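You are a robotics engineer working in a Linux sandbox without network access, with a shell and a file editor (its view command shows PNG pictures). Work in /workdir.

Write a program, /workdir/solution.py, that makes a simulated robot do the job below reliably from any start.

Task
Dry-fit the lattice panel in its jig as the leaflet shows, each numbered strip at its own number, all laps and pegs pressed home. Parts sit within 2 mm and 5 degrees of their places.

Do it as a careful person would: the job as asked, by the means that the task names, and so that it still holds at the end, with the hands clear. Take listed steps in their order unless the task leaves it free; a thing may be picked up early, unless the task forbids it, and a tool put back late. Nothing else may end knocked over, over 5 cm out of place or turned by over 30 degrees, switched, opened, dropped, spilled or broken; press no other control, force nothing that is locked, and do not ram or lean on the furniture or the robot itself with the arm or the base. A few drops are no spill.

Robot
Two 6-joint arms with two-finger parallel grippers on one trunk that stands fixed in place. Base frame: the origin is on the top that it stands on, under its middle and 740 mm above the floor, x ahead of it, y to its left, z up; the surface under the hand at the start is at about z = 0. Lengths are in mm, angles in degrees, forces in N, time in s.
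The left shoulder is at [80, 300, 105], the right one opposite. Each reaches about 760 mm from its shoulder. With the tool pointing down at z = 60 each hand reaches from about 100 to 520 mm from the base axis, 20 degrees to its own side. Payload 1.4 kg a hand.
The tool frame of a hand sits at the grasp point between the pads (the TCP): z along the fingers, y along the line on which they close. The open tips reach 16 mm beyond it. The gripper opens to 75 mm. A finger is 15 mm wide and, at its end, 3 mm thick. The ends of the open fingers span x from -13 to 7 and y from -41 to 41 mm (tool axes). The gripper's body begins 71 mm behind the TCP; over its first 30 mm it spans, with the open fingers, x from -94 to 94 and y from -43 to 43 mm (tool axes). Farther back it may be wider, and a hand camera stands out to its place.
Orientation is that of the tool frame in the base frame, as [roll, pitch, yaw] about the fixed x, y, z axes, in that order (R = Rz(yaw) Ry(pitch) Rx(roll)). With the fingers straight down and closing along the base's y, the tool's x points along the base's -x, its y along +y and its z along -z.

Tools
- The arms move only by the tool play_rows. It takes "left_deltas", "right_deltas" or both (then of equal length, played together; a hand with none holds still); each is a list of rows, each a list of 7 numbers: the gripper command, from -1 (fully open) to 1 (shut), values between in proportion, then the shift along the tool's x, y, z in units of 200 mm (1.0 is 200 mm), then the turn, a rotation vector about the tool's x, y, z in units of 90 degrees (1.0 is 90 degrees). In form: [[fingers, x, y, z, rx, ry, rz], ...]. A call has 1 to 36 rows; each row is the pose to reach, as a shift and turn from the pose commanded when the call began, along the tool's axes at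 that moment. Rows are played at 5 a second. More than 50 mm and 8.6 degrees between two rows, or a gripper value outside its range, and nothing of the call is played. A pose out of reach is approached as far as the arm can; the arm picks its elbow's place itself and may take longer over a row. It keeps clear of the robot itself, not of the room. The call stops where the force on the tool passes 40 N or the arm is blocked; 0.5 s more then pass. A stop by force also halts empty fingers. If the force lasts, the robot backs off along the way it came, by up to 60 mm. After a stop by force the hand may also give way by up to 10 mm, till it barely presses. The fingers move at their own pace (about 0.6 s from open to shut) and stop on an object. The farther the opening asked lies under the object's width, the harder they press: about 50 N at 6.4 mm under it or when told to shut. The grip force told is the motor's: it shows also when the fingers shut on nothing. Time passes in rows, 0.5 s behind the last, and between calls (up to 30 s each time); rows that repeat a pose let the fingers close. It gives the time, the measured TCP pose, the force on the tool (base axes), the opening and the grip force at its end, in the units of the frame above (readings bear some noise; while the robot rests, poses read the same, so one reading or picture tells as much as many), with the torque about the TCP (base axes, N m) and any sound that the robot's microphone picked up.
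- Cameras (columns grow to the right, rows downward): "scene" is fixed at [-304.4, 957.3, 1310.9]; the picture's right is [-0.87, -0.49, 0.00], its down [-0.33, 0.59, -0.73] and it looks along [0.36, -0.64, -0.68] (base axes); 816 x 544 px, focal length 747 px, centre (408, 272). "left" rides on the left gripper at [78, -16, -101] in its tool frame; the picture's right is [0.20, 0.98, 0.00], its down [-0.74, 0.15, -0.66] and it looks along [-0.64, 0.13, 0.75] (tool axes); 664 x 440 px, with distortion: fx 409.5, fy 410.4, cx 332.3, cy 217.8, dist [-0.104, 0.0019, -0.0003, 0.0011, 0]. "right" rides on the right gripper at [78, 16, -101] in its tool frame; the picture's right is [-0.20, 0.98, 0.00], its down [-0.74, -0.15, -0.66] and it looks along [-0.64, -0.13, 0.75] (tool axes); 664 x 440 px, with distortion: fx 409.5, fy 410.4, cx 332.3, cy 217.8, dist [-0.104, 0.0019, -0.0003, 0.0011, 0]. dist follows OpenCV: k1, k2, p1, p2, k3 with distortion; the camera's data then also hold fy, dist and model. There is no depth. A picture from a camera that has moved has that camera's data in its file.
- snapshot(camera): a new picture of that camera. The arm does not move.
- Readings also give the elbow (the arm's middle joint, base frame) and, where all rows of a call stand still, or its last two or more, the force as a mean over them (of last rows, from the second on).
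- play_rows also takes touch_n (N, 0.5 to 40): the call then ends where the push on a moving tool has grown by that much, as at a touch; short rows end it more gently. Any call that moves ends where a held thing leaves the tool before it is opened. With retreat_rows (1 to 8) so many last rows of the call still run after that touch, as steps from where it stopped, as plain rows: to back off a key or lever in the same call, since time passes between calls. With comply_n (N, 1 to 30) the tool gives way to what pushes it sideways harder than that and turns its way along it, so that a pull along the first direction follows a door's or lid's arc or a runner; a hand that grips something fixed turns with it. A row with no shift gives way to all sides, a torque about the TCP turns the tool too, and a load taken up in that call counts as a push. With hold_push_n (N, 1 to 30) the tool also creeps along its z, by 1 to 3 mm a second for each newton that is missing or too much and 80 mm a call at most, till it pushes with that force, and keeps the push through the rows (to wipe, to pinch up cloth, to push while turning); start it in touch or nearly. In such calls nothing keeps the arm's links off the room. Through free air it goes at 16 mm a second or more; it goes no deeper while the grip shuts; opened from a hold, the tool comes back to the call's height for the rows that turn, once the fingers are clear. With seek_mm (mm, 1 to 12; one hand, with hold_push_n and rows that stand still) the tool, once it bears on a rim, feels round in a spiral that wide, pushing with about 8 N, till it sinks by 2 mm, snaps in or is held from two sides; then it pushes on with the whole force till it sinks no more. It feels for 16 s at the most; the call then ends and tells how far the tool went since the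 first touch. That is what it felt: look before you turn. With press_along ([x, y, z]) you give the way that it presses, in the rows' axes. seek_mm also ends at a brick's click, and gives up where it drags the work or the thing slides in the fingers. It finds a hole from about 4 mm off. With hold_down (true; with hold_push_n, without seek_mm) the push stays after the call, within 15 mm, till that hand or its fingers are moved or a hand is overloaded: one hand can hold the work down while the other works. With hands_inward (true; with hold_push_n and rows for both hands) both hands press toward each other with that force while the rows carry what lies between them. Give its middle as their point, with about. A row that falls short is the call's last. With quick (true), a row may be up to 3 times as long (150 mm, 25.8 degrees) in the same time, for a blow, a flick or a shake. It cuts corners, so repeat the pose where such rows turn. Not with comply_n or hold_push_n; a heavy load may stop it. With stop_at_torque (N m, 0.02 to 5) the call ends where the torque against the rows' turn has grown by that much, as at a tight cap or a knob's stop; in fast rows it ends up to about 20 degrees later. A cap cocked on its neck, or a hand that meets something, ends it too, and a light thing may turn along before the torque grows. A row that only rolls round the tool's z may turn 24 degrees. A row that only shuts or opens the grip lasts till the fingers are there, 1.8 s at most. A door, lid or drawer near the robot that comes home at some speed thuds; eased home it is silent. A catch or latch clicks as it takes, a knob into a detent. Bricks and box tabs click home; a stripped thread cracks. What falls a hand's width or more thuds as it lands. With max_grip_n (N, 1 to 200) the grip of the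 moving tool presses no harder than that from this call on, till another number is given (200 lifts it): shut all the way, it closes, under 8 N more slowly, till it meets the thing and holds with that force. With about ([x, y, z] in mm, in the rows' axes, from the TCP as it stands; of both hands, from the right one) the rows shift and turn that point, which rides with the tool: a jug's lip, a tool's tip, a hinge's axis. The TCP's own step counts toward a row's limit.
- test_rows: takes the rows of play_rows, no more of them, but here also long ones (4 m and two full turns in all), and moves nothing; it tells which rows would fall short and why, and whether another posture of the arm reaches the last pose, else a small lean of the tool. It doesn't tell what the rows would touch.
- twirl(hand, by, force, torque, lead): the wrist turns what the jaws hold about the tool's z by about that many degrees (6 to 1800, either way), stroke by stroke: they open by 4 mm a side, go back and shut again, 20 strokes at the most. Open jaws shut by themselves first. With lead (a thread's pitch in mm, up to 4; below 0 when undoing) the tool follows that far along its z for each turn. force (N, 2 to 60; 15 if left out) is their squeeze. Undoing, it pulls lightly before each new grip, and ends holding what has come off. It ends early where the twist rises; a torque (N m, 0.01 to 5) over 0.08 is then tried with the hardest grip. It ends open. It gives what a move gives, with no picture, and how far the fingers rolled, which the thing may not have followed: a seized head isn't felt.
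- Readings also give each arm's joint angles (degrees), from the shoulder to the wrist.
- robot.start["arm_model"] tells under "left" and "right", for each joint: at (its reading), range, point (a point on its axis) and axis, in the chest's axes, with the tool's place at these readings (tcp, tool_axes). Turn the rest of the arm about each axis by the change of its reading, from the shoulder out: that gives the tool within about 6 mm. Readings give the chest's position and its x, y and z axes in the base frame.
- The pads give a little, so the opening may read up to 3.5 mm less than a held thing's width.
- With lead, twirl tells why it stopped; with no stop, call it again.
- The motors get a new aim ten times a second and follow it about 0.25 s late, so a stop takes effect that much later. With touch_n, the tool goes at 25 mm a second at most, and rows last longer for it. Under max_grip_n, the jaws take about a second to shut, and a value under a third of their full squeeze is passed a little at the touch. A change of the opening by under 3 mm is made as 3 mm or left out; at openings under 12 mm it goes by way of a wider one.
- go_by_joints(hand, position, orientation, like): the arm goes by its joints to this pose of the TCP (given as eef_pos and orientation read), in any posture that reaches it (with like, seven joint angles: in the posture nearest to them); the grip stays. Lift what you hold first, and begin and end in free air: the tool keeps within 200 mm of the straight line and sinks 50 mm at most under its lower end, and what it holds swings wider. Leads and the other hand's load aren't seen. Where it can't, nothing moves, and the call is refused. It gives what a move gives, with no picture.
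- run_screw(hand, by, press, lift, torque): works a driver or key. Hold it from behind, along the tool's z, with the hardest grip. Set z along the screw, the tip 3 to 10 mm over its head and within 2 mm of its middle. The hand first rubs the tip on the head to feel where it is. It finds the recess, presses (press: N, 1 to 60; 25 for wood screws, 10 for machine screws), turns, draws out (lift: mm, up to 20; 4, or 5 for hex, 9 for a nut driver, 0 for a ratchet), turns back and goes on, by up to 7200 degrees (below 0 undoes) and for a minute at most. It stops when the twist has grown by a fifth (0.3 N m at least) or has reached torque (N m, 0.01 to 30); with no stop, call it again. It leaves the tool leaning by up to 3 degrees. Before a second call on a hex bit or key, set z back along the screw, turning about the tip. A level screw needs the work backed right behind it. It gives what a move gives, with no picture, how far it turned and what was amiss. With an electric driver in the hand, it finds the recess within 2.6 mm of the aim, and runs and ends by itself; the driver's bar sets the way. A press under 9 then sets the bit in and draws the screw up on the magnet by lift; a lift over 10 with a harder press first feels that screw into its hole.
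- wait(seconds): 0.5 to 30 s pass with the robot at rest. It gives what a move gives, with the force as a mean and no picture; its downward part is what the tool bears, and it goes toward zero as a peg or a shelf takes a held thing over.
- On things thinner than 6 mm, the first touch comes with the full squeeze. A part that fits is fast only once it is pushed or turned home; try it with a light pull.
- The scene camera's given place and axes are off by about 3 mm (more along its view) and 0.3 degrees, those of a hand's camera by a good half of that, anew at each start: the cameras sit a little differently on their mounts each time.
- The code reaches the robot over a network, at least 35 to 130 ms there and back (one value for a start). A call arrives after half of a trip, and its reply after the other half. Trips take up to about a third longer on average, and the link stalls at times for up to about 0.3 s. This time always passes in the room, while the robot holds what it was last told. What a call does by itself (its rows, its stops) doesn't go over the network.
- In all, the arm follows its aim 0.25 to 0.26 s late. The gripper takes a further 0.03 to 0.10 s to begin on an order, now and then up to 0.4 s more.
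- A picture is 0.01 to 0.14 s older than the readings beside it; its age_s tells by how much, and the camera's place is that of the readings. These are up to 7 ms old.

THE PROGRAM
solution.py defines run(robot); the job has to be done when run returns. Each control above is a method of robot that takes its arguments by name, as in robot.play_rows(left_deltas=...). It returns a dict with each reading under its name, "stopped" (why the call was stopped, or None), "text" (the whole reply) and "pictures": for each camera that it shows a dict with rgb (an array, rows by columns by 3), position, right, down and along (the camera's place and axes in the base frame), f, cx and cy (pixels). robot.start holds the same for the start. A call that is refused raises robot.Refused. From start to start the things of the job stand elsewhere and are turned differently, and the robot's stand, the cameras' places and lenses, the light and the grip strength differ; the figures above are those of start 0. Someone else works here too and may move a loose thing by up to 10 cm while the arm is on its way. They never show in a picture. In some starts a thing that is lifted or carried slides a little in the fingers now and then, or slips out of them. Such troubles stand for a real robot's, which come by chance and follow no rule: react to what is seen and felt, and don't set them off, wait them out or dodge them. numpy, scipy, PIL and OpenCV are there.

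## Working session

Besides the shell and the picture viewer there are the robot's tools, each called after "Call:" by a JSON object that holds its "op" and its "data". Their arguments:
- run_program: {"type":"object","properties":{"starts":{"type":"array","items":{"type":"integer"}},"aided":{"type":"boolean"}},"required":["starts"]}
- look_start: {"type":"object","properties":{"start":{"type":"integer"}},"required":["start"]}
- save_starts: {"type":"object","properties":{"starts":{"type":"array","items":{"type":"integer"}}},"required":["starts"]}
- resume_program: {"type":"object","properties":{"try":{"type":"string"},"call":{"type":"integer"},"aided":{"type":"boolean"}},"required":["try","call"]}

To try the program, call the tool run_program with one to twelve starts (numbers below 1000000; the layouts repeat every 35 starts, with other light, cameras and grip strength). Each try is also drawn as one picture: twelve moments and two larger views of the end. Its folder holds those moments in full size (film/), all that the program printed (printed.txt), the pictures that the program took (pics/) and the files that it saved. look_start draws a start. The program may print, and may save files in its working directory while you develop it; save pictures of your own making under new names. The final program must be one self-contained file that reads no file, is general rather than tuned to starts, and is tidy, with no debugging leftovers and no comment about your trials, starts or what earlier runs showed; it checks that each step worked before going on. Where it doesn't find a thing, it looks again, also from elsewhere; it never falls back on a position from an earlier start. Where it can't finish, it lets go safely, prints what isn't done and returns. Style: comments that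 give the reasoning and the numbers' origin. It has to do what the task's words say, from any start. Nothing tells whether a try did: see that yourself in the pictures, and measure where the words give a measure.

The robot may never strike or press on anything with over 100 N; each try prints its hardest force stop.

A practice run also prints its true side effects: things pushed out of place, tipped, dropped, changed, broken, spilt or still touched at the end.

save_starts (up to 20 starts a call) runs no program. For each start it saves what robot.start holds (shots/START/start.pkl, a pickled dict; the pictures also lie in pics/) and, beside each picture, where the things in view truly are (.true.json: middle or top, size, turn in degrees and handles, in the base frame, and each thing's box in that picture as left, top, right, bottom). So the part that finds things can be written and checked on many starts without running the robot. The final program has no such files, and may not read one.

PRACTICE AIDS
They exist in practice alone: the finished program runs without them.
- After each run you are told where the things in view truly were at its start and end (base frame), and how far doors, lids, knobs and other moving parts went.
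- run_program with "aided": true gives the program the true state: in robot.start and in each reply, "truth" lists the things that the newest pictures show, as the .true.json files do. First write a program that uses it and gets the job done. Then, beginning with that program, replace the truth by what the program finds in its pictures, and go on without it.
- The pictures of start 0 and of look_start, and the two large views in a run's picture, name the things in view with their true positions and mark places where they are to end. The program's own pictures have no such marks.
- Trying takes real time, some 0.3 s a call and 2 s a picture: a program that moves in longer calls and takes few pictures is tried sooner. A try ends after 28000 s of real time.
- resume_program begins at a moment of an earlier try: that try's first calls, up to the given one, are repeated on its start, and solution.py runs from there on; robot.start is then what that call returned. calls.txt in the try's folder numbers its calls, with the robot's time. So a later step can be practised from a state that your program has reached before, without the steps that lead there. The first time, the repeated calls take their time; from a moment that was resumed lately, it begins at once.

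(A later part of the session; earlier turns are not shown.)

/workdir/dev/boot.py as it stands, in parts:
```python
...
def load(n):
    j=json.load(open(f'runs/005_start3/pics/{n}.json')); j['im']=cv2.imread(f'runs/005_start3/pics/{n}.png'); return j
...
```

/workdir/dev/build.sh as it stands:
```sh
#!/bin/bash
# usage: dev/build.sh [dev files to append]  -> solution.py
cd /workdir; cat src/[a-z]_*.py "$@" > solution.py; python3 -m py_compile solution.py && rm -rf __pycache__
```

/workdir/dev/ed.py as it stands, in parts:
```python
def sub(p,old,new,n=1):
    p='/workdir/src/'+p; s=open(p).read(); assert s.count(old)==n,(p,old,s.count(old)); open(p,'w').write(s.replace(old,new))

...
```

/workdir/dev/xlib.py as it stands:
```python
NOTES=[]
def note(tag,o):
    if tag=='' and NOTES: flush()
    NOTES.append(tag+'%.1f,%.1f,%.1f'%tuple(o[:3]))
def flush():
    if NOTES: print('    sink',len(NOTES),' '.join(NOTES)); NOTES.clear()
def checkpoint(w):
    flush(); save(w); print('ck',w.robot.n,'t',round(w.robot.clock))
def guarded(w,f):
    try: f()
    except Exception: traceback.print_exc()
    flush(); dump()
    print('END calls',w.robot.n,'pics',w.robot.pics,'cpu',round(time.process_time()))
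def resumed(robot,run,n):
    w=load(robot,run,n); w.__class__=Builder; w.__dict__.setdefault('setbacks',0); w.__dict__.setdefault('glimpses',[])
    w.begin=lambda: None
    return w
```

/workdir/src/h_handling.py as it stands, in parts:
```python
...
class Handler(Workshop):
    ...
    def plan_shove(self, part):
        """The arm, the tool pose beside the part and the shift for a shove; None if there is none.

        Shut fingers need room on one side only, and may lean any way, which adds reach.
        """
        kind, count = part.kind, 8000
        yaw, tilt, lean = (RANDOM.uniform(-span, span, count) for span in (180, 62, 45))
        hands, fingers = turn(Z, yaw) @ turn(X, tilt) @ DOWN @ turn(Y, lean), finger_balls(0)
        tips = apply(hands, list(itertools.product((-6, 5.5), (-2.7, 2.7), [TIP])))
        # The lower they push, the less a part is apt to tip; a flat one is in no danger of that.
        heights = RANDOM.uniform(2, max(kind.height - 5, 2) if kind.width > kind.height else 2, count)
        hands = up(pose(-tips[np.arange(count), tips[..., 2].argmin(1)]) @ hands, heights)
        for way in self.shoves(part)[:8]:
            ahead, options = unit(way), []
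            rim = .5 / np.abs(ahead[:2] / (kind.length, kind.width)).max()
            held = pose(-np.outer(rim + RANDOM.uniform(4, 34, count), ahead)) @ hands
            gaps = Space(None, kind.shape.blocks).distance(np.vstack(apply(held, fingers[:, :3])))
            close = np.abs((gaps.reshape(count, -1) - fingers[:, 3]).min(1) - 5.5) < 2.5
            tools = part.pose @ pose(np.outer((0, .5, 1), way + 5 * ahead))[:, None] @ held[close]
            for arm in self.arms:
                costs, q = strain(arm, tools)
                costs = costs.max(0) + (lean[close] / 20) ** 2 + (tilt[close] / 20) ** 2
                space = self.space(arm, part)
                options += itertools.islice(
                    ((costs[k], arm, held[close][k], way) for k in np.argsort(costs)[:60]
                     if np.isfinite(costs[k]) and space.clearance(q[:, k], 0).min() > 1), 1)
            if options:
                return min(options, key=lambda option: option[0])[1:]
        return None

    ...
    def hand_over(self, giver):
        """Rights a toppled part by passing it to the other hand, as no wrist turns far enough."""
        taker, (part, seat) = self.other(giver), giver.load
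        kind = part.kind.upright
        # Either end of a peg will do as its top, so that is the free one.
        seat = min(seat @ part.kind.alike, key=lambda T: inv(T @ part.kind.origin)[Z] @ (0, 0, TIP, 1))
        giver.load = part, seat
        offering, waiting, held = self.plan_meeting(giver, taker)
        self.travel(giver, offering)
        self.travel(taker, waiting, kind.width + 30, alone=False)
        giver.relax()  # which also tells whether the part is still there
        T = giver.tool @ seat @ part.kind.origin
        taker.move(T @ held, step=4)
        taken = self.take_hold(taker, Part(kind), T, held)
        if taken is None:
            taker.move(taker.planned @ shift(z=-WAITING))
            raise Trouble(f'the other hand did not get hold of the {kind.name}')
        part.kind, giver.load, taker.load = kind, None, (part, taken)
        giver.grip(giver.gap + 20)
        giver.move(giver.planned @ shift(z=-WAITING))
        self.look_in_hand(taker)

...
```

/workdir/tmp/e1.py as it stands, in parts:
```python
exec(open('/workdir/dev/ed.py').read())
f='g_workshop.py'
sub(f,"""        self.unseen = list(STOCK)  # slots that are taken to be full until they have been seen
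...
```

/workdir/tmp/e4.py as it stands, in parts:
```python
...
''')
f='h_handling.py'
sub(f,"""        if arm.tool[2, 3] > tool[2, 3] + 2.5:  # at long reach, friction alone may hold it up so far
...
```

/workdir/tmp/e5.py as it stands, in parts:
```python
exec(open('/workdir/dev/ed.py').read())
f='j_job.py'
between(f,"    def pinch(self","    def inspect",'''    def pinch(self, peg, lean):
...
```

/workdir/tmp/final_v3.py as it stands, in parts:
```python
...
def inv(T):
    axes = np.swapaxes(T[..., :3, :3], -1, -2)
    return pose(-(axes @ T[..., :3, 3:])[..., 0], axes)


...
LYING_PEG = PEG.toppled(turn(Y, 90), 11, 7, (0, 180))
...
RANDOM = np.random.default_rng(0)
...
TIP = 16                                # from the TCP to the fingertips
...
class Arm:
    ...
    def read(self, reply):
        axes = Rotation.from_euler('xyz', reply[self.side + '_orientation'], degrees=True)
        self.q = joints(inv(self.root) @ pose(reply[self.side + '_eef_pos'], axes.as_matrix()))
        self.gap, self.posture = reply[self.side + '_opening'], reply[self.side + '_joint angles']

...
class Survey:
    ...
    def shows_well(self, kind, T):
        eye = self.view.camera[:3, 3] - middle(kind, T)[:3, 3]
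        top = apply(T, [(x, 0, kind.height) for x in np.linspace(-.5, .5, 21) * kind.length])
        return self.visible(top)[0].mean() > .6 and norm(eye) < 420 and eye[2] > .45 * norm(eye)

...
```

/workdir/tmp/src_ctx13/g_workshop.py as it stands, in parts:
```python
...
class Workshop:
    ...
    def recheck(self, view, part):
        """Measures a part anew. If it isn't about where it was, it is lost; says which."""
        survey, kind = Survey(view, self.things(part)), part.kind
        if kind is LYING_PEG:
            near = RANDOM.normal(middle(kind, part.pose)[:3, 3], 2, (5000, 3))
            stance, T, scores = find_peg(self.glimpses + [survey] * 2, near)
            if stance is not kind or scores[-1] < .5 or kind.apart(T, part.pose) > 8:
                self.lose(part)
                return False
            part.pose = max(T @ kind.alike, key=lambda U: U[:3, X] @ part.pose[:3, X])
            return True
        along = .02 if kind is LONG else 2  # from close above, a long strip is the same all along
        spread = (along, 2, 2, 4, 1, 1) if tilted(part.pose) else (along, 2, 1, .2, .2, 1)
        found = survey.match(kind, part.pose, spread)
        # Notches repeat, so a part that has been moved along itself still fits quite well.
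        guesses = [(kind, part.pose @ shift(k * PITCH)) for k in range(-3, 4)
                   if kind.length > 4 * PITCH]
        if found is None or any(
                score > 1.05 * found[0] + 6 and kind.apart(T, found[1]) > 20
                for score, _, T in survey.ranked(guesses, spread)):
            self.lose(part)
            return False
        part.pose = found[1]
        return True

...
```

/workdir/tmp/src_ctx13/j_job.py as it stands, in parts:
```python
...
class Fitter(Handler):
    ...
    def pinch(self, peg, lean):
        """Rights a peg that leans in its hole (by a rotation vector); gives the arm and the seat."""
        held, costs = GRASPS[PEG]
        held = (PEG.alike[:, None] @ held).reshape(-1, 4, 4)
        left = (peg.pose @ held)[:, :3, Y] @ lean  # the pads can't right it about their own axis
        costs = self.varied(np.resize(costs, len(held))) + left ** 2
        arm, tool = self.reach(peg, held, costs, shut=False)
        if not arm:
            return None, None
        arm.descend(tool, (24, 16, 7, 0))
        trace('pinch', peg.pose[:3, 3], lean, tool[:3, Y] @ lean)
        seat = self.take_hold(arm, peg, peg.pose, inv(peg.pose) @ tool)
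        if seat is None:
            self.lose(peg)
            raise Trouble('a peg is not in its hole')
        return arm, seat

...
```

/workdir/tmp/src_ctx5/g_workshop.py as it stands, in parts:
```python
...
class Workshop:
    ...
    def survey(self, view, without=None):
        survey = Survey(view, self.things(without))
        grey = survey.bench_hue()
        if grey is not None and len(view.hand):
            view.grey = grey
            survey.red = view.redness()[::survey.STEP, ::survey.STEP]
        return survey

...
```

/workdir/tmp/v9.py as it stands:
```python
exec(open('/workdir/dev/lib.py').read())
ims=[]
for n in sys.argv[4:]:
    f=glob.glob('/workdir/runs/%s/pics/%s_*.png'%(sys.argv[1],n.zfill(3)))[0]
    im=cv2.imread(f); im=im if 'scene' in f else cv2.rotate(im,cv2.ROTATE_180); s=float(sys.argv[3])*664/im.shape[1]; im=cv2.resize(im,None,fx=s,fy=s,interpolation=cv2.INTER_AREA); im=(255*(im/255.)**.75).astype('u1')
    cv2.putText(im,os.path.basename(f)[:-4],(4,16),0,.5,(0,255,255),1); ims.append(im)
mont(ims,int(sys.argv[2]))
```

View /workdir/tmp/a.png

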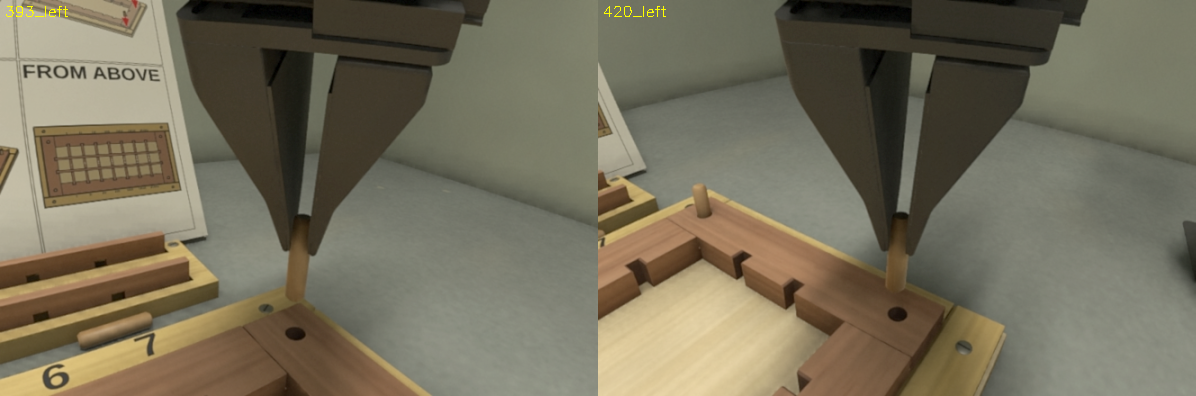

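```bash
cd /workdir && ls runs/045_start9/pics | tr '\n' ' ' | grep -o "\b\(4[2-7][0-9]\)_[a-z]*.png" | tr '\n' ' '; python3 - <<'EOF'
import pickle
L=pickle.load(open('/workdir/runs/045_start9/looks.pkl','rb'))
print(L[0].keys())
print([(i,l['n']) for i,l in enumerate(L) if 370<l['n']<450])
import glob,os
fs=sorted([f for f in glob.glob('/workdir/runs/045_start9/pics/*.png') if 'scene' not in f and '000_' not in f],key=lambda f:int(os.path.basename(f).split('_')[0]))
print(len(fs),len(L))
for i,l in enumerate(L):
    if l['n'] in (395,419,420,421,608,609,610,731,732,733,570,571,572): print(l['n'],os.path.basename(fs[i]))
EOF
```

```text
420_left.png 439_right.png 448_left.png 455_right.png 462_left.png 467_right.png 472_right.png 475_right.png 479_right.png dict_keys(['n', 'side', 'camera', 'q', 'aim', 'heading', 'gap', 'anchored', 'info', 'mount', 'load', 'grey', 'parts', 'truth', 'base'])
[(57, 374), (58, 377), (59, 395), (60, 403), (61, 410), (62, 416), (63, 421), (64, 426), (65, 429), (66, 432), (67, 437), (68, 440), (69, 445)]
220 220
395 439_right.png
421 467_right.png
572 625_right.png
608 662_right.png
733 790_right.png
```

```bash
cd /workdir && python3 tmp/v9.py 045_start9 2 0.8 439 467 662 790
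```

```text
(no output)
```

View /workdir/tmp/a.png

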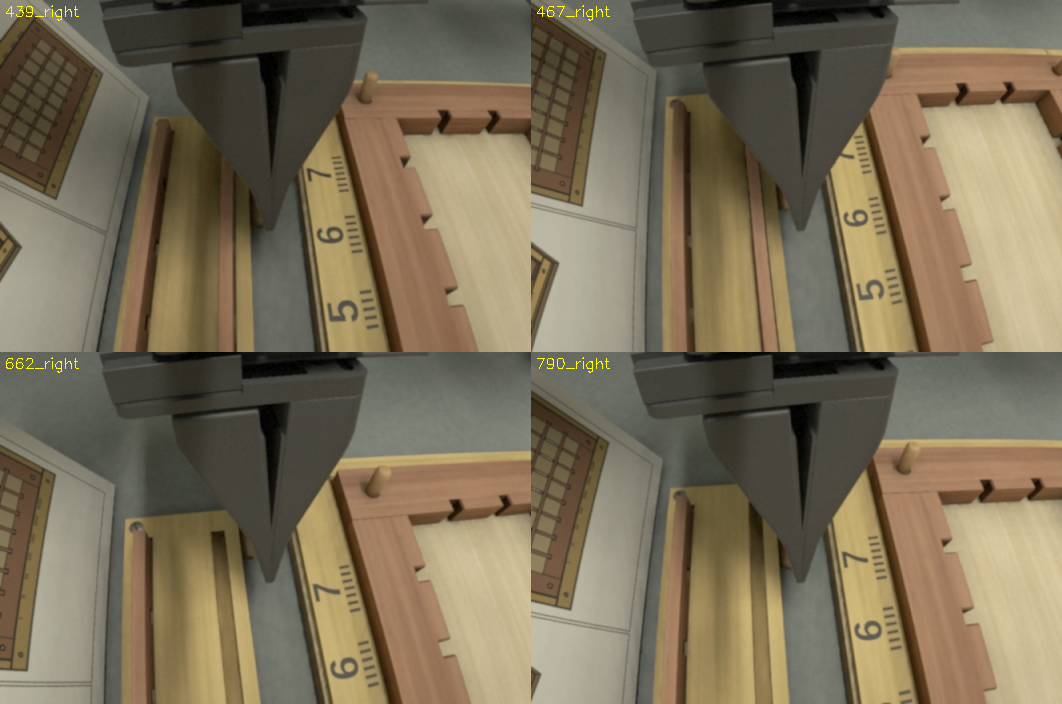

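```bash
cd /workdir && python3 - <<'EOF'
exec(open('/workdir/dev/ed.py').read())
sub('g_workshop.py','''        if kind is LYING_PEG:
            near =''','''        if kind is LYING_PEG:
            if not survey.shows_well(kind, part.pose):  # the fingers may hide all of it
                return True
            near =''')
sub('h_handling.py','''        seat = min(seat @ part.kind.alike, key=lambda T: inv(T @ part.kind.origin)[Z] @ (0, 0, TIP, 1))
''','''        seats = seat @ part.kind.alike
        seat = seats[(inv(seats @ part.kind.origin)[:, Z] @ (0, 0, TIP, 1)).argmin()]
''')
sub('h_handling.py','''        heights = RANDOM.uniform(2, max(kind.height - 5, 2) if kind.width > kind.height else 2, count)
''','''        heights = RANDOM.uniform(2, max((kind.height - 5) * (kind.width > kind.height), 2), count)
''')
sub('j_job.py','''"""Rights a peg that leans in its hole (by a rotation vector); gives the arm and the seat."""''','''"""Rights a peg that leans in its hole (by a rotation vector); gives arm and seat."""''')
EOF
dev/final.sh tmp/final_v3.py; cat dev/drop.py dev/x12.py dev/x1.py
```

```text
2742 tmp/final_v3.py

# ---- dev only: lets go of a carried part at a random row, to practise the recovery ----
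DROP={'p':{},'rs':np.random.default_rng(int(time.time()*1000)%10**9),'left':99}
_follow=Arm.follow; _rows=Arm.rows
def follow(self,path):
    self.dropping=bool(self.load) and DROP['left']>0 and self.load[0].kind in KINDS and DROP['rs'].random()<len(path)/50*DROP['p'].get(self.load[0].kind.name,0)
    try: _follow(self,path)
    finally: self.dropping=False
def rows(self,aims):
    r=_rows(self,aims)
    if getattr(self,'dropping',False):
        self.dropping=False; DROP['left']-=1
        R=r[self.side+'_deltas']; k=int(DROP['rs'].integers(0,max(len(R)-2,1))); self.opening=self.load[0].kind.width+8
        stop=min(k+4,len(R)-1); aims[stop:]=aims[stop]
        for i in range(k,len(R)): R[i]=[1-self.opening/37.5]+R[min(i,stop)][1:]
        trace('LET GO',self.load[0].kind.name,k,len(R))
    return r
Arm.follow=follow; Arm.rows=rows

DROP['p']={'stile':.15,'rail':.15,'peg':.3,'cross strip':.25,'long strip':.3}; DROP['left']=6
def run(robot, job=None):
    w=fresh(robot,Builder)
    import sys
    real=sys.stdout; buf=io.StringIO(); sys.stdout=buf
    def whole():
        try: (job or Builder.build)(w)
        except Trouble as t: print('Giving up:',t)
        finally: w.finish()
    try: guarded(w,whole)
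    finally: sys.stdout=real
    open('log.txt','w').write(buf.getvalue())
    L=buf.getvalue().split('\n')
    import collections
    C=collections.Counter(l[:70].replace('Setback: ','').replace('Trying again, as ','retry ').replace(' out of the fingers','').replace('the ','') for l in L if l.startswith(('Setback','Trying')))
    print(' '.join('%dx %s'%(n,l) for l,n in C.items()))
    print('\n'.join(l[:130] for l in L if l.startswith(('END','Trace','  File','Not done','Giving')) or 'Error' in l)[-900:])
```

```bash
cd /workdir && dev/build.sh dev/dbg.py dev/xlib.py dev/x1.py
```

```text
(no output)
```

Call:
{"op": "run_program", "data": {"starts": [112,122,123], "aided": true}}

```text
start 112: the program ran to its end; ended at 1677 s after 837 calls; force stops 0; side effects: none; picture: runs/046_start112/film.png
truly, at the start (base frame, mm): frame stile middle [360.0, -330.0, 8.0], turned 0.0 degrees; frame rail middle [332.0, -590.0, 8.0], turned 175.0 degrees; frame stile middle [340.0, -384.0, 8.0], turned -1.0 degrees; frame rail middle [343.0, -499.0, 8.0], turned -19.0 degrees; numbered cross strip middle [26.0, 84.0, 9.0], turned -15.0 degrees; numbered cross strip middle [253.0, 205.0, 16.0], turned -90.0 degrees; numbered cross strip middle [294.0, 205.0, 16.0], turned -90.0 degrees; numbered cross strip middle [335.0, 205.0, 16.0], turned -90.0 degrees; numbered cross strip middle [376.0, 205.0, 16.0], turned -90.0 degrees; numbered cross strip middle [417.0, 205.0, 16.0], turned -90.0 degrees; numbered cross strip middle [557.0, 299.0, 9.0], turned -79.0 degrees; long notched strip middle [461.0, -85.0, 16.0], turned -90.0 degrees; long notched strip middle [499.0, -85.0, 16.0], turned -90.0 degrees; corner peg middle [267.0, 320.0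, 23.0], turned -90.0 degrees; corner peg middle [312.0, 320.0, 23.0], turned -90.0 degrees; corner peg middle [357.0, 320.0, 23.0], turned -90.0 degrees
truly, at the end (base frame, mm): frame stile middle [377.0, -85.0, 20.0], turned 90.0 degrees; frame rail middle [310.0, 72.0, 20.0], turned -180.0 degrees; frame stile middle [243.0, -85.0, 20.0], turned -90.0 degrees; frame rail middle [310.0, -242.0, 20.0], turned 0.0 degrees; numbered cross strip middle [310.0, -85.0, 21.0], turned 0.0 degrees; numbered cross strip middle [310.0, 23.0, 21.0], turned 0.0 degrees; numbered cross strip middle [310.0, -157.0, 21.0], turned 0.0 degrees; numbered cross strip middle [310.0, -49.0, 21.0], turned 0.0 degrees; numbered cross strip middle [310.0, -193.0, 21.0], turned -180.0 degrees; numbered cross strip middle [310.0, -13.0, 21.0], turned 0.0 degrees; numbered cross strip middle [310.0, -121.0, 21.0], turned 0.0 degrees; long notched strip middle [328.0, -85.0, 21.0], turned -90.0 degrees; long notched strip middle [292.0, -85.0, 21.0], turned -90.0 degrees; corner peg middle [377.0, -242.0, 30.0], turned 110.0 degrees; corner peg middle [377.0, 72.0, 30.0], turned -130.0 degrees; hold-down arm middle [255.0, 588.0, 16.0], turned -90.0 degrees
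1x retry rail has caught on a stile.
END calls 837 pics 121 cpu 83

start 122: the program ran to its end; ended at 1579 s after 821 calls; force stops 0; side effects: none; picture: runs/046_start122/film.png
truly, at the start (base frame, mm): frame stile middle [369.0, -429.0, 8.0], turned 179.0 degrees; frame rail middle [365.0, -610.0, 8.0], turned 176.0 degrees; frame stile middle [345.0, -492.0, 8.0], turned -2.0 degrees; frame rail middle [625.0, -604.0, 8.0], turned 72.0 degrees; numbered cross strip middle [142.0, 160.0, 9.0], turned -158.0 degrees; numbered cross strip middle [253.0, 105.0, 16.0], turned -90.0 degrees; numbered cross strip middle [294.0, 105.0, 16.0], turned -90.0 degrees; numbered cross strip middle [335.0, 105.0, 16.0], turned -90.0 degrees; numbered cross strip middle [376.0, 105.0, 16.0], turned -90.0 degrees; numbered cross strip middle [417.0, 105.0, 16.0], turned -90.0 degrees; numbered cross strip middle [458.0, 105.0, 16.0], turned -90.0 degrees; long notched strip middle [461.0, -185.0, 16.0], turned -90.0 degrees; long notched strip middle [499.0, -185.0, 16.0], turned -90.0 degrees; corner peg middle [267.0, 220.0, 23.0], turned -90.0 degrees; corner peg middle [312.0, 220.0, 23.0], turned -90.0 degrees; corner peg middle [357.0, 220.0, 23.0], turned -90.0 degrees
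truly, at the end (base frame, mm): frame stile middle [243.0, -185.0, 20.0], turned -90.0 degrees; frame rail middle [310.0, -342.0, 20.0], turned 0.0 degrees; frame stile middle [377.0, -185.0, 20.0], turned 90.0 degrees; frame rail middle [310.0, -28.0, 20.0], turned -180.0 degrees; numbered cross strip middle [310.0, -185.0, 21.0], turned 180.0 degrees; numbered cross strip middle [310.0, -77.0, 21.0], turned 180.0 degrees; numbered cross strip middle [310.0, -257.0, 21.0], turned 180.0 degrees; numbered cross strip middle [310.0, -149.0, 21.0], turned 180.0 degrees; numbered cross strip middle [310.0, -293.0, 21.0], turned 180.0 degrees; numbered cross strip middle [310.0, -113.0, 21.0], turned 0.0 degrees; numbered cross strip middle [310.0, -221.0, 21.0], turned 180.0 degrees; long notched strip middle [328.0, -186.0, 21.0], turned -90.0 degrees; long notched strip middle [292.0, -185.0, 21.0], turned -90.0 degrees; corner peg middle [243.0, -342.0, 30.0], turned 150.0 degrees; corner peg middle [377.0, -28.0, 30.0], turned -130.0 degrees; corner peg middle [243.0, -28.0, 30.0], turned -140.0 degrees
1x stopped in row 22 (right hand): held thing left tool;
END calls 821 pics 123 cpu 69

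start 123: the program ran to its end; ended at 1628 s after 795 calls; force stops 0; side effects: none; picture: runs/046_start123/film.png
truly, at the start (base frame, mm): frame stile middle [328.0, -333.0, 8.0], turned 2.0 degrees; frame rail middle [248.0, -535.0, 8.0], turned 4.0 degrees; frame stile middle [323.0, -437.0, 8.0], turned 2.0 degrees; frame rail middle [599.0, -550.0, 8.0], turned 9.0 degrees; numbered cross strip middle [161.0, 311.0, 9.0], turned -74.0 degrees; numbered cross strip middle [253.0, 205.0, 16.0], turned -90.0 degrees; numbered cross strip middle [294.0, 205.0, 16.0], turned -90.0 degrees; numbered cross strip middle [335.0, 205.0, 16.0], turned -90.0 degrees; numbered cross strip middle [376.0, 205.0, 16.0], turned -90.0 degrees; numbered cross strip middle [417.0, 205.0, 16.0], turned -90.0 degrees; numbered cross strip middle [458.0, 205.0, 16.0], turned -90.0 degrees; long notched strip middle [461.0, -85.0, 16.0], turned -90.0 degrees; long notched strip middle [499.0, -85.0, 16.0], turned -90.0 degrees; corner peg middle [267.0, 320.0, 23.0], turned -90.0 degrees; corner peg middle [312.0, 320.0, 23.0], turned -90.0 degrees; corner peg middle [357.0, 320.0, 23.0], turned -90.0 degrees
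truly, at the end (base frame, mm): frame stile middle [377.0, -85.0, 20.0], turned 90.0 degrees; frame rail middle [309.0, -242.0, 20.0], turned 0.0 degrees; frame stile middle [243.0, -85.0, 20.0], turned -90.0 degrees; frame rail middle [309.0, 72.0, 20.0], turned 180.0 degrees; numbered cross strip middle [309.0, -86.0, 21.0], turned -180.0 degrees; numbered cross strip middle [309.0, 22.0, 21.0], turned 0.0 degrees; numbered cross strip middle [309.0, -158.0, 21.0], turned -180.0 degrees; numbered cross strip middle [309.0, -50.0, 21.0], turned 0.0 degrees; numbered cross strip middle [309.0, -194.0, 21.0], turned 0.0 degrees; numbered cross strip middle [309.0, -14.0, 21.0], turned 0.0 degrees; numbered cross strip middle [309.0, -122.0, 21.0], turned 0.0 degrees; long notched strip middle [328.0, -85.0, 21.0], turned -90.0 degrees; long notched strip middle [291.0, -86.0, 21.0], turned -90.0 degrees; corner peg middle [242.0, 72.0, 30.0], turned 110.0 degrees; corner peg middle [377.0, -242.0, 30.0], turned 160.0 degrees; corner peg middle [376.0, 72.0, 30.0], turned -130.0 degrees
1x stopped in row 8 (right hand): held thing left tool; 
END calls 795 pics 118 cpu 87
```

```bash
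cd /workdir && for s in 122 123; do echo == $s; python3 dev/story.py 046_start$s 0 2000 'in hand|gripped|seating|refit|sink|tip' | grep -E "TRUE.*rail|DROPPED|Setback|shove|aside|TRUE.*long|plan.*(rail|long)" | cut -c1-150 | head -30; done
```

```text
== 122
  TRUE 10 rail [  55 -425    8] yaw 176 tilt 0
  TRUE 10 rail [ 315 -419    8] yaw 72 tilt 0
  TRUE 10 long [151   0  16] yaw -90 tilt 0
  TRUE 10 long [189   0  16] yaw -90 tilt 0
143 plan 7.1 rail right [2.3 0 25 -179 0 16] [57 -425 0.9 -0.8 0.1 176] -> stop [-104 -301 0 0 0 -150]
  TRUE 154 rail [  55 -424   37] yaw 176 tilt 1
  TRUE 157 rail [-104 -300   40] yaw -150 tilt 0
167 plan 0.9 rail right [-0.2 0 24 0 180 0] [-105 -300 0 0 0 -150] -> goal [0 -157 12 0 0 0]
  TRUE 171 rail [-105 -298    8] yaw -149 tilt 0
  TRUE 182 rail [   1 -156   51] yaw 0 tilt 0
197 shove [315 -420 0.7 -0.4 0.3 72] [-3.6 -25 22 8.7 165 -68] [27 101 0]
  TRUE 200 rail [   1 -157   20] yaw 0 tilt 0
  TRUE 212 rail [ 234 -367    8] yaw 69 tilt 0
212 aside rail 1 [234 -367 0.6 -0.4 0.2 69] [30 3.5 24 -1.1 172 -19] 4.5 5.5
  TRUE 223 rail [ 233 -366   39] yaw 69 tilt 4
  TRUE 226 rail [-100 -277   39] yaw -30 tilt 9
236 plan 7 rail right [-0.2 0 24 0 180 0] [-101 -279 0 0 0 -30] -> stop [-106 -307 0 0 0 -150]
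  TRUE 239 rail [-102 -279    8] yaw -30 tilt 0
  TRUE 246 rail [-103 -278   41] yaw -30 tilt 0
Setback: stopped in row 22 (right hand): the held thing left the tool; the commanded pose is now the measured one.
247 DROPPED rail [-102 -288 41 0.1 -0.5 -122]
  TRUE 254 rail [-107 -280    8] yaw -103 tilt 0
254 plan 4.7 rail right [-1.8 0 25 179 0 16] [-107 -280 0.4 0.1 -0.1 -103] -> goal [0 157 12 0 0 180]
  TRUE 265 rail [-107 -280   40] yaw -104 tilt 0
  TRUE 268 rail [  2 157  53] yaw -180 tilt 0
  TRUE 288 rail [  1 157  20] yaw -180 tilt 0
695 plan 1.7 long strip right [-20 0 24 0 170 0] [151 0 7 0 0 90] -> goal [18 0 12 0 0 90]
  TRUE 705 long [150   0  46] yaw -90 tilt 1
  TRUE 708 long [17 -1 51] yaw -90 tilt 2
730 plan 2 long strip right [-20 0 24 0 170 0] [189 0 7 0 0 90] -> goal [-18 0 12 0 0 90]
== 123
  TRUE 10 rail [ -62 -450    8] yaw 4 tilt 0
  TRUE 10 rail [ 289 -465    8] yaw 9 tilt 0
  TRUE 10 long [151   0  16] yaw -90 tilt 0
  TRUE 10 long [189   0  16] yaw -90 tilt 0
147 plan 1 rail right [-2.3 0 25 0 170 0] [-60 -448 -2.6 -0.6 0.3 4.1] -> goal [0 -157 12 0 0 0]
  TRUE 159 rail [ -62 -450   38] yaw 4 tilt 0
  TRUE 162 rail [   1 -158   52] yaw 0 tilt 1
177 plan 11 rail right [-7.1 0 24 0 140 0] [289 -462 -1.2 -0.1 0.4 9.5] -> stop [-174 212 0 0 0 75]
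  TRUE 180 rail [  -1 -157   20] yaw 0 tilt 0
  TRUE 187 rail [ 288 -465   35] yaw 9 tilt 1
Setback: stopped in row 8 (right hand): the held thing left the tool; the commanded pose is now the measured one.
188 DROPPED rail [217 -442 158 -4.7 0.1 6.3]
  TRUE 193 rail [ 255 -466    8] yaw 45 tilt 0
197 shove [255 -466 -0.6 -0.1 0.2 45] [1.2 -25 25 -30 170 -45] [-27 101 0]
  TRUE 211 rail [ 169 -425    8] yaw 73 tilt 0
214 plan 4 rail right [4.2 0 25 -177 0 31] [169 -422 -0.4 0 -0.1 74] -> goal [0 157 12 0 0 180]
  TRUE 224 rail [ 168 -424   38] yaw 73 tilt 1
  TRUE 228 rail [  0 156  49] yaw -180 tilt 1
  TRUE 247 rail [ -1 157  20] yaw -180 tilt 0
689 plan 2.1 long strip right [-20 0 24 0 170 0] [151 0 7 0 0 90] -> goal [18 0 12 0 0 90]
  TRUE 701 long [151   0  47] yaw -90 tilt 0
  TRUE 704 long [17  0 53] yaw -90 tilt 0
720 plan 2.7 long strip right [-22 0 24 0 160 0] [189 0 7 0 0 90] -> goal [-18 0 12 0 0 90]
  TRUE 723 long [18  0 21] yaw -90 tilt 0
  TRUE 730 long [189   0  48] yaw -90 tilt 0
  TRUE 733 long [-17  -1  53] yaw -90 tilt 0
  TRUE 750 long [-19  -1  21] yaw -90 tilt 0
```

```bash
cd /workdir && dev/build.sh dev/dbg.py dev/xlib.py dev/x1.py dev/drop.py dev/x12.py; df -h /workdir | tail -1
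```

```text
/dev/vda        252G  6.6G   75G   9% /
```

Call:
{"op": "run_program", "data": {"starts": [16,17,18,19,20,21,23,24], "aided": true}}

```text
start 16: the program ran to its end; ended at 2864 s after 1396 calls; force stops 0; side effects: none; picture: runs/047_start16/film.png
truly, at the start (base frame, mm): frame stile middle [251.0, -428.0, 8.0], turned 6.0 degrees; frame rail middle [85.0, -571.0, 8.0], turned 8.0 degrees; frame stile middle [360.0, -496.0, 8.0], turned 0.0 degrees; frame rail middle [329.0, -622.0, 8.0], turned -62.0 degrees; numbered cross strip middle [83.0, 63.0, 9.0], turned -98.0 degrees; numbered cross strip middle [253.0, 105.0, 16.0], turned -90.0 degrees; numbered cross strip middle [294.0, 105.0, 16.0], turned -90.0 degrees; numbered cross strip middle [335.0, 105.0, 16.0], turned -90.0 degrees; numbered cross strip middle [379.0, 187.0, 9.0], turned 171.0 degrees; numbered cross strip middle [417.0, 105.0, 16.0], turned -90.0 degrees; numbered cross strip middle [458.0, 105.0, 16.0], turned -90.0 degrees; long notched strip middle [461.0, -185.0, 16.0], turned -90.0 degrees; long notched strip middle [499.0, -185.0, 16.0], turned -90.0 degrees; corner peg middle [267.0, 220.0, 23.0], turned -90.0 degrees; corner peg middle [312.0, 220.0, 23.0], turned -90.0 degrees; corner peg middle [357.0, 220.0, 23.0], turned -90.0 degrees
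truly, at the end (base frame, mm): frame stile middle [377.0, -185.0, 20.0], turned 90.0 degrees; frame rail middle [310.0, -342.0, 20.0], turned 0.0 degrees; frame stile middle [243.0, -185.0, 20.0], turned -90.0 degrees; frame rail middle [309.0, -28.0, 20.0], turned -180.0 degrees; numbered cross strip middle [310.0, -185.0, 21.0], turned 0.0 degrees; numbered cross strip middle [310.0, -77.0, 21.0], turned 0.0 degrees; numbered cross strip middle [310.0, -257.0, 21.0], turned -180.0 degrees; numbered cross strip middle [310.0, -149.0, 21.0], turned -180.0 degrees; numbered cross strip middle [310.0, -293.0, 21.0], turned 0.0 degrees; numbered cross strip middle [310.0, -113.0, 21.0], turned 0.0 degrees; numbered cross strip middle [310.0, -221.0, 21.0], turned -180.0 degrees; long notched strip middle [328.0, -185.0, 21.0], turned -90.0 degrees; long notched strip middle [292.0, -185.0, 21.0], turned -90.0 degrees; corner peg middle [376.0, -28.0, 30.0], turned -130.0 degrees; hold-down arm middle [255.0, 488.0, 16.0], turned -90.0 degrees; hold-down arm middle [255.0, 548.0, 16.0], turned -90.0 degrees
1x stopped in row 7 (right hand): held thing left tool;  1x stopped in row 9 (right hand): held thing left tool;  1x rail has slipped. 2x peg has slipped. 3x cross strip has slipped. 1x cross strip is not where it was. 1x fingers did not get down beside cross strip. 3x no cross strip is found that can be brought to its place.
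END calls 1396 pics 246 cpu 150

start 17: the program ran to its end; ended at 2180 s after 1078 calls; force stops 0; side effects: none; picture: runs/047_start17/film.png
truly, at the start (base frame, mm): frame stile middle [369.0, -429.0, 8.0], turned 179.0 degrees; frame rail middle [365.0, -610.0, 8.0], turned 176.0 degrees; frame stile middle [345.0, -492.0, 8.0], turned -2.0 degrees; frame rail middle [625.0, -604.0, 8.0], turned 72.0 degrees; numbered cross strip middle [142.0, 160.0, 9.0], turned -158.0 degrees; numbered cross strip middle [253.0, 105.0, 16.0], turned -90.0 degrees; numbered cross strip middle [294.0, 105.0, 16.0], turned -90.0 degrees; numbered cross strip middle [335.0, 105.0, 16.0], turned -90.0 degrees; numbered cross strip middle [376.0, 105.0, 16.0], turned -90.0 degrees; numbered cross strip middle [417.0, 105.0, 16.0], turned -90.0 degrees; numbered cross strip middle [458.0, 105.0, 16.0], turned -90.0 degrees; long notched strip middle [461.0, -185.0, 16.0], turned -90.0 degrees; long notched strip middle [499.0, -185.0, 16.0], turned -90.0 degrees; corner peg middle [267.0, 220.0, 23.0], turned -90.0 degrees; corner peg middle [312.0, 220.0, 23.0], turned -90.0 degrees; corner peg middle [357.0, 220.0, 23.0], turned -90.0 degrees
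truly, at the end (base frame, mm): frame stile middle [243.0, -185.0, 20.0], turned -90.0 degrees; frame rail middle [310.0, -342.0, 20.0], turned 0.0 degrees; frame stile middle [377.0, -185.0, 20.0], turned 90.0 degrees; frame rail middle [310.0, -28.0, 20.0], turned 180.0 degrees; numbered cross strip middle [310.0, -185.0, 21.0], turned 180.0 degrees; numbered cross strip middle [310.0, -257.0, 21.0], turned 180.0 degrees; numbered cross strip middle [310.0, -149.0, 21.0], turned 180.0 degrees; numbered cross strip middle [310.0, -293.0, 21.0], turned 180.0 degrees; numbered cross strip middle [310.0, -221.0, 21.0], turned 180.0 degrees; long notched strip middle [328.0, -185.0, 21.0], turned -90.0 degrees; long notched strip middle [292.0, -185.0, 21.0], turned -90.0 degrees; corner peg middle [376.0, -342.0, 30.0], turned -143.0 degrees; corner peg middle [242.0, -342.0, 30.0], turned -132.0 degrees; corner peg middle [376.0, -28.0, 30.0], turned 24.0 degrees; hold-down arm middle [255.0, 488.0, 16.0], turned -90.0 degrees; hold-down arm middle [255.0, 548.0, 16.0], turned -90.0 degrees
1x stile has slipped. 1x retry rail does not go home. 5x peg has slipped.
END calls 1078 pics 165 cpu 137

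start 18: the program ran to its end; ended at 2178 s after 1047 calls; force stops 0; side effects: none; picture: runs/047_start18/film.png
truly, at the start (base frame, mm): frame stile middle [328.0, -333.0, 8.0], turned 2.0 degrees; frame rail middle [248.0, -535.0, 8.0], turned 4.0 degrees; frame stile middle [323.0, -437.0, 8.0], turned 2.0 degrees; frame rail middle [599.0, -550.0, 8.0], turned 9.0 degrees; numbered cross strip middle [161.0, 311.0, 9.0], turned -74.0 degrees; numbered cross strip middle [253.0, 205.0, 16.0], turned -90.0 degrees; numbered cross strip middle [294.0, 205.0, 16.0], turned -90.0 degrees; numbered cross strip middle [335.0, 205.0, 16.0], turned -90.0 degrees; numbered cross strip middle [376.0, 205.0, 16.0], turned -90.0 degrees; numbered cross strip middle [417.0, 205.0, 16.0], turned -90.0 degrees; numbered cross strip middle [458.0, 205.0, 16.0], turned -90.0 degrees; long notched strip middle [461.0, -85.0, 16.0], turned -90.0 degrees; long notched strip middle [499.0, -85.0, 16.0], turned -90.0 degrees; corner peg middle [267.0, 320.0, 23.0], turned -90.0 degrees; corner peg middle [312.0, 320.0, 23.0], turned -90.0 degrees; corner peg middle [357.0, 320.0, 23.0], turned -90.0 degrees
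truly, at the end (base frame, mm): frame stile middle [377.0, -85.0, 20.0], turned 90.0 degrees; frame rail middle [310.0, -242.0, 20.0], turned 0.0 degrees; frame stile middle [243.0, -85.0, 20.0], turned -90.0 degrees; frame rail middle [310.0, 72.0, 20.0], turned 180.0 degrees; numbered cross strip middle [310.0, -86.0, 21.0], turned -180.0 degrees; numbered cross strip middle [310.0, -158.0, 21.0], turned -180.0 degrees; numbered cross strip middle [310.0, -50.0, 21.0], turned 0.0 degrees; numbered cross strip middle [310.0, -194.0, 21.0], turned 0.0 degrees; numbered cross strip middle [310.0, -122.0, 21.0], turned 0.0 degrees; long notched strip middle [328.0, -85.0, 21.0], turned -90.0 degrees; long notched strip middle [292.0, -85.0, 21.0], turned -90.0 degrees; corner peg middle [242.0, 72.0, 30.0], turned -34.0 degrees; corner peg middle [377.0, -242.0, 30.0], turned 119.0 degrees; corner peg middle [243.0, -243.0, 30.0], turned 120.0 degrees; star knob middle [360.0, 578.0, 12.0], turned -90.0 degrees; star knob middle [435.0, 578.0, 12.0], turned -90.0 degrees
3x peg has slipped. 3x cross strip has slipped. 1x stopped in row 12 (right hand): held thing left tool;
END calls 1047 pics 164 cpu 166

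start 19: the program ran to its end; ended at 1971 s after 998 calls; force stops 0; side effects: none; picture: runs/047_start19/film.png
truly, at the start (base frame, mm): frame stile middle [234.0, -476.0, 8.0], turned 8.0 degrees; frame rail middle [95.0, -698.0, 8.0], turned -57.0 degrees; frame stile middle [351.0, -555.0, 8.0], turned -2.0 degrees; frame rail middle [430.0, -678.0, 8.0], turned 80.0 degrees; numbered cross strip middle [59.0, 113.0, 9.0], turned 154.0 degrees; numbered cross strip middle [203.0, 55.0, 16.0], turned -90.0 degrees; numbered cross strip middle [244.0, 55.0, 16.0], turned -90.0 degrees; numbered cross strip middle [285.0, 55.0, 16.0], turned -90.0 degrees; numbered cross strip middle [326.0, 55.0, 16.0], turned -90.0 degrees; numbered cross strip middle [367.0, 55.0, 16.0], turned -90.0 degrees; numbered cross strip middle [408.0, 55.0, 16.0], turned -90.0 degrees; long notched strip middle [411.0, -235.0, 16.0], turned -90.0 degrees; long notched strip middle [449.0, -235.0, 16.0], turned -90.0 degrees; corner peg middle [217.0, 170.0, 23.0], turned -90.0 degrees; corner peg middle [262.0, 170.0, 23.0], turned -90.0 degrees; corner peg middle [307.0, 170.0, 23.0], turned -90.0 degrees
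truly, at the end (base frame, mm): frame stile middle [327.0, -235.0, 20.0], turned 90.0 degrees; frame rail middle [260.0, -392.0, 20.0], turned 0.0 degrees; frame stile middle [193.0, -235.0, 20.0], turned -90.0 degrees; frame rail middle [259.0, -78.0, 20.0], turned -180.0 degrees; numbered cross strip middle [260.0, -235.0, 21.0], turned 0.0 degrees; numbered cross strip middle [260.0, -127.0, 21.0], turned 180.0 degrees; numbered cross strip middle [260.0, -307.0, 21.0], turned 180.0 degrees; numbered cross strip middle [260.0, -199.0, 21.0], turned 180.0 degrees; numbered cross strip middle [260.0, -343.0, 21.0], turned 180.0 degrees; numbered cross strip middle [260.0, -163.0, 21.0], turned 180.0 degrees; numbered cross strip middle [260.0, -271.0, 21.0], turned 180.0 degrees; long notched strip middle [278.0, -235.0, 21.0], turned -90.0 degrees; long notched strip middle [241.0, -235.0, 21.0], turned -90.0 degrees; corner peg middle [193.0, -392.0, 30.0], turned 136.0 degrees; corner peg middle [192.0, -78.0, 30.0], turned -142.0 degrees; corner peg middle [325.0, -76.0, 36.0], turned -104.0 degrees
1x stopped in row 6 (right hand): held thing left tool;  1x peg has slipped.
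Not done: a peg may not be home.
END calls 998 pics 155 cpu 78

start 20: the program ran to its end; ended at 2499 s after 1084 calls; force stops 0; side effects: none; picture: runs/047_start20/film.png
truly, at the start (base frame, mm): frame stile middle [374.0, -453.0, 8.0], turned -173.0 degrees; frame rail middle [393.0, -648.0, 8.0], turned -96.0 degrees; frame stile middle [468.0, -527.0, 8.0], turned 178.0 degrees; frame rail middle [528.0, -652.0, 8.0], turned -46.0 degrees; numbered cross strip middle [101.0, 98.0, 9.0], turned 88.0 degrees; numbered cross strip middle [253.0, 105.0, 16.0], turned -90.0 degrees; numbered cross strip middle [306.0, 189.0, 9.0], turned -4.0 degrees; numbered cross strip middle [335.0, 105.0, 16.0], turned -90.0 degrees; numbered cross strip middle [376.0, 105.0, 16.0], turned -90.0 degrees; numbered cross strip middle [417.0, 105.0, 16.0], turned -90.0 degrees; numbered cross strip middle [458.0, 105.0, 16.0], turned -90.0 degrees; long notched strip middle [461.0, -185.0, 16.0], turned -90.0 degrees; long notched strip middle [499.0, -185.0, 16.0], turned -90.0 degrees; corner peg middle [267.0, 220.0, 23.0], turned -90.0 degrees; corner peg middle [312.0, 220.0, 23.0], turned -90.0 degrees; corner peg middle [357.0, 220.0, 23.0], turned -90.0 degrees
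truly, at the end (base frame, mm): frame stile middle [377.0, -185.0, 20.0], turned 90.0 degrees; frame rail middle [309.0, -342.0, 20.0], turned 0.0 degrees; frame stile middle [243.0, -185.0, 20.0], turned -90.0 degrees; frame rail middle [309.0, -28.0, 20.0], turned 180.0 degrees; numbered cross strip middle [101.0, 98.0, 9.0], turned 88.0 degrees; numbered cross strip middle [253.0, 106.0, 16.0], turned -89.0 degrees; numbered cross strip middle [306.0, 189.0, 9.0], turned -4.0 degrees; numbered cross strip middle [335.0, 105.0, 16.0], turned -90.0 degrees; numbered cross strip middle [376.0, 105.0, 16.0], turned -90.0 degrees; numbered cross strip middle [417.0, 105.0, 16.0], turned -90.0 degrees; numbered cross strip middle [458.0, 105.0, 16.0], turned -90.0 degrees; long notched strip middle [461.0, -185.0, 16.0], turned -90.0 degrees; long notched strip middle [499.0, -185.0, 16.0], turned -90.0 degrees; corner peg middle [376.0, -341.0, 30.0], turned 155.0 degrees; corner peg middle [242.0, -342.0, 30.0], turned -46.0 degrees; corner peg middle [263.0, 112.0, 16.0], turned -180.0 degrees
1x rail has slipped. 2x peg has slipped. 3x peg is not where it was. 10x fingers did not close on peg.
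Giving up: the pegs could not be fitted
Not done: peg (far left), cross strip (1), cross strip (2), cross strip (3), cross strip (4), cross strip (5), cross strip (6), cr
END calls 1084 pics 205 cpu 213

start 21: the program ran to its end; ended at 3040 s after 1542 calls; force stops 0; side effects: none; picture: runs/047_start21/film.png
truly, at the start (base frame, mm): frame stile middle [271.0, -441.0, 8.0], turned 1.0 degrees; frame rail middle [40.0, -544.0, 8.0], turned 76.0 degrees; frame stile middle [264.0, -504.0, 8.0], turned 0.0 degrees; frame rail middle [352.0, -662.0, 8.0], turned -128.0 degrees; numbered cross strip middle [-75.0, -68.0, 9.0], turned 96.0 degrees; numbered cross strip middle [67.0, -40.0, 9.0], turned 84.0 degrees; numbered cross strip middle [232.0, 13.0, 9.0], turned -177.0 degrees; numbered cross strip middle [235.0, 105.0, 16.0], turned -90.0 degrees; numbered cross strip middle [276.0, 105.0, 16.0], turned -90.0 degrees; numbered cross strip middle [317.0, 105.0, 16.0], turned -90.0 degrees; numbered cross strip middle [358.0, 105.0, 16.0], turned -90.0 degrees; long notched strip middle [361.0, -185.0, 16.0], turned -90.0 degrees; long notched strip middle [399.0, -185.0, 16.0], turned -90.0 degrees; corner peg middle [167.0, 220.0, 23.0], turned -90.0 degrees; corner peg middle [212.0, 220.0, 23.0], turned -90.0 degrees; corner peg middle [257.0, 220.0, 23.0], turned -90.0 degrees
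truly, at the end (base frame, mm): frame stile middle [277.0, -185.0, 20.0], turned 90.0 degrees; frame rail middle [209.0, -28.0, 20.0], turned 180.0 degrees; frame stile middle [143.0, -185.0, 20.0], turned -90.0 degrees; frame rail middle [209.0, -342.0, 20.0], turned 0.0 degrees; numbered cross strip middle [209.0, -185.0, 21.0], turned 180.0 degrees; numbered cross strip middle [209.0, -77.0, 21.0], turned 180.0 degrees; numbered cross strip middle [209.0, -257.0, 21.0], turned 0.0 degrees; numbered cross strip middle [209.0, -149.0, 21.0], turned 180.0 degrees; numbered cross strip middle [209.0, -293.0, 21.0], turned 180.0 degrees; numbered cross strip middle [209.0, -113.0, 21.0], turned 180.0 degrees; numbered cross strip middle [209.0, -221.0, 21.0], turned 180.0 degrees; long notched strip middle [228.0, -185.0, 21.0], turned -90.0 degrees; long notched strip middle [191.0, -185.0, 21.0], turned -90.0 degrees; corner peg middle [142.0, -27.0, 30.0], turned -159.0 degrees; corner peg middle [277.0, -342.0, 30.0], turned -169.0 degrees; corner peg middle [143.0, -342.0, 30.0], turned 153.0 degrees
1x rail is not where it was. 6x peg has slipped. 1x fingers did not close on peg. 1x stopped in row 28 (right hand): held thing left tool; 1x cross strip is not where it was. 8x no cross strip is found that can be brought to its place.
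END calls 1542 pics 285 cpu 207

start 23: the program ran to its end; ended at 2055 s after 940 calls; force stops 0; side effects: none; picture: runs/047_start23/film.png
truly, at the start (base frame, mm): frame stile middle [286.0, -426.0, 8.0], turned 3.0 degrees; frame rail middle [22.0, -554.0, 8.0], turned 111.0 degrees; frame stile middle [338.0, -508.0, 8.0], turned 179.0 degrees; frame rail middle [239.0, -644.0, 8.0], turned 101.0 degrees; numbered cross strip middle [-36.0, 74.0, 9.0], turned -170.0 degrees; numbered cross strip middle [67.0, 175.0, 9.0], turned 0.0 degrees; numbered cross strip middle [194.0, 105.0, 16.0], turned -90.0 degrees; numbered cross strip middle [235.0, 105.0, 16.0], turned -90.0 degrees; numbered cross strip middle [276.0, 105.0, 16.0], turned -90.0 degrees; numbered cross strip middle [317.0, 105.0, 16.0], turned -90.0 degrees; numbered cross strip middle [358.0, 105.0, 16.0], turned -90.0 degrees; long notched strip middle [361.0, -185.0, 16.0], turned -90.0 degrees; long notched strip middle [399.0, -185.0, 16.0], turned -90.0 degrees; corner peg middle [168.0, 220.0, 23.0], turned -90.0 degrees; corner peg middle [213.0, 220.0, 23.0], turned -90.0 degrees; corner peg middle [258.0, 220.0, 23.0], turned -90.0 degrees
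truly, at the end (base frame, mm): frame stile middle [277.0, -185.0, 20.0], turned 90.0 degrees; frame rail middle [210.0, -342.0, 20.0], turned 0.0 degrees; frame stile middle [143.0, -185.0, 20.0], turned -90.0 degrees; frame rail middle [210.0, -28.0, 20.0], turned 180.0 degrees; numbered cross strip middle [211.0, -185.0, 21.0], turned 180.0 degrees; numbered cross strip middle [67.0, 175.0, 9.0], turned 0.0 degrees; numbered cross strip middle [210.0, -257.0, 21.0], turned -180.0 degrees; numbered cross strip middle [211.0, -149.0, 21.0], turned 180.0 degrees; numbered cross strip middle [276.0, 105.0, 16.0], turned -90.0 degrees; numbered cross strip middle [210.0, -113.0, 21.0], turned 180.0 degrees; numbered cross strip middle [336.0, -132.0, 3.0], turned -90.0 degrees; long notched strip middle [362.0, -185.0, 16.0], turned -90.0 degrees; long notched strip middle [399.0, -185.0, 16.0], turned -90.0 degrees
1x retry rail has caught on a stile. 1x stopped in row 7 (right hand): held thing left tool;  2x peg has slipped. 3x cross strip has slipped. 2x cross strip is not where it was. 6x no cross strip is found that can be brought to its place.
Giving up: the cross strips could not be fitted
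Not done: cross strip (1), cross strip (5), cross strip (6), cross strip (7), long strip (far), long strip (near).
END calls 940 pics 177 cpu 154

start 24: the program ran to its end; ended at 2102 s after 1048 calls; force stops 0; side effects: none; picture: runs/047_start24/film.png
truly, at the start (base frame, mm): frame stile middle [395.0, -290.0, 8.0], turned -4.0 degrees; frame rail middle [135.0, -456.0, 8.0], turned 68.0 degrees; frame stile middle [470.0, -372.0, 8.0], turned 3.0 degrees; frame rail middle [528.0, -497.0, 8.0], turned 151.0 degrees; numbered cross strip middle [88.0, 94.0, 9.0], turned 144.0 degrees; numbered cross strip middle [253.0, 255.0, 16.0], turned -90.0 degrees; numbered cross strip middle [294.0, 255.0, 16.0], turned -90.0 degrees; numbered cross strip middle [335.0, 255.0, 16.0], turned -90.0 degrees; numbered cross strip middle [376.0, 255.0, 16.0], turned -90.0 degrees; numbered cross strip middle [417.0, 255.0, 16.0], turned -90.0 degrees; numbered cross strip middle [458.0, 255.0, 16.0], turned -90.0 degrees; long notched strip middle [461.0, -35.0, 16.0], turned -90.0 degrees; long notched strip middle [499.0, -35.0, 16.0], turned -90.0 degrees; corner peg middle [267.0, 370.0, 23.0], turned -90.0 degrees; corner peg middle [312.0, 370.0, 23.0], turned -90.0 degrees; corner peg middle [357.0, 370.0, 23.0], turned -90.0 degrees
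truly, at the end (base frame, mm): frame stile middle [377.0, -35.0, 20.0], turned 90.0 degrees; frame rail middle [310.0, -192.0, 20.0], turned 0.0 degrees; frame rail middle [310.0, 122.0, 20.0], turned -180.0 degrees; numbered cross strip middle [310.0, 73.0, 21.0], turned 0.0 degrees; numbered cross strip middle [310.0, 37.0, 21.0], turned 0.0 degrees; long notched strip middle [328.0, -35.0, 21.0], turned -90.0 degrees; long notched strip middle [292.0, -35.0, 21.0], turned -90.0 degrees; corner peg middle [377.0, 122.0, 30.0], turned -130.0 degrees; corner peg middle [377.0, -192.0, 30.0], turned -119.0 degrees
1x retry rail has caught on a stile. 1x stopped in row 6 (right hand): held thing left tool;  1x rail is not where it was. 1x peg has slipped. 3x cross strip has slipped.
END calls 1048 pics 168 cpu 92
```

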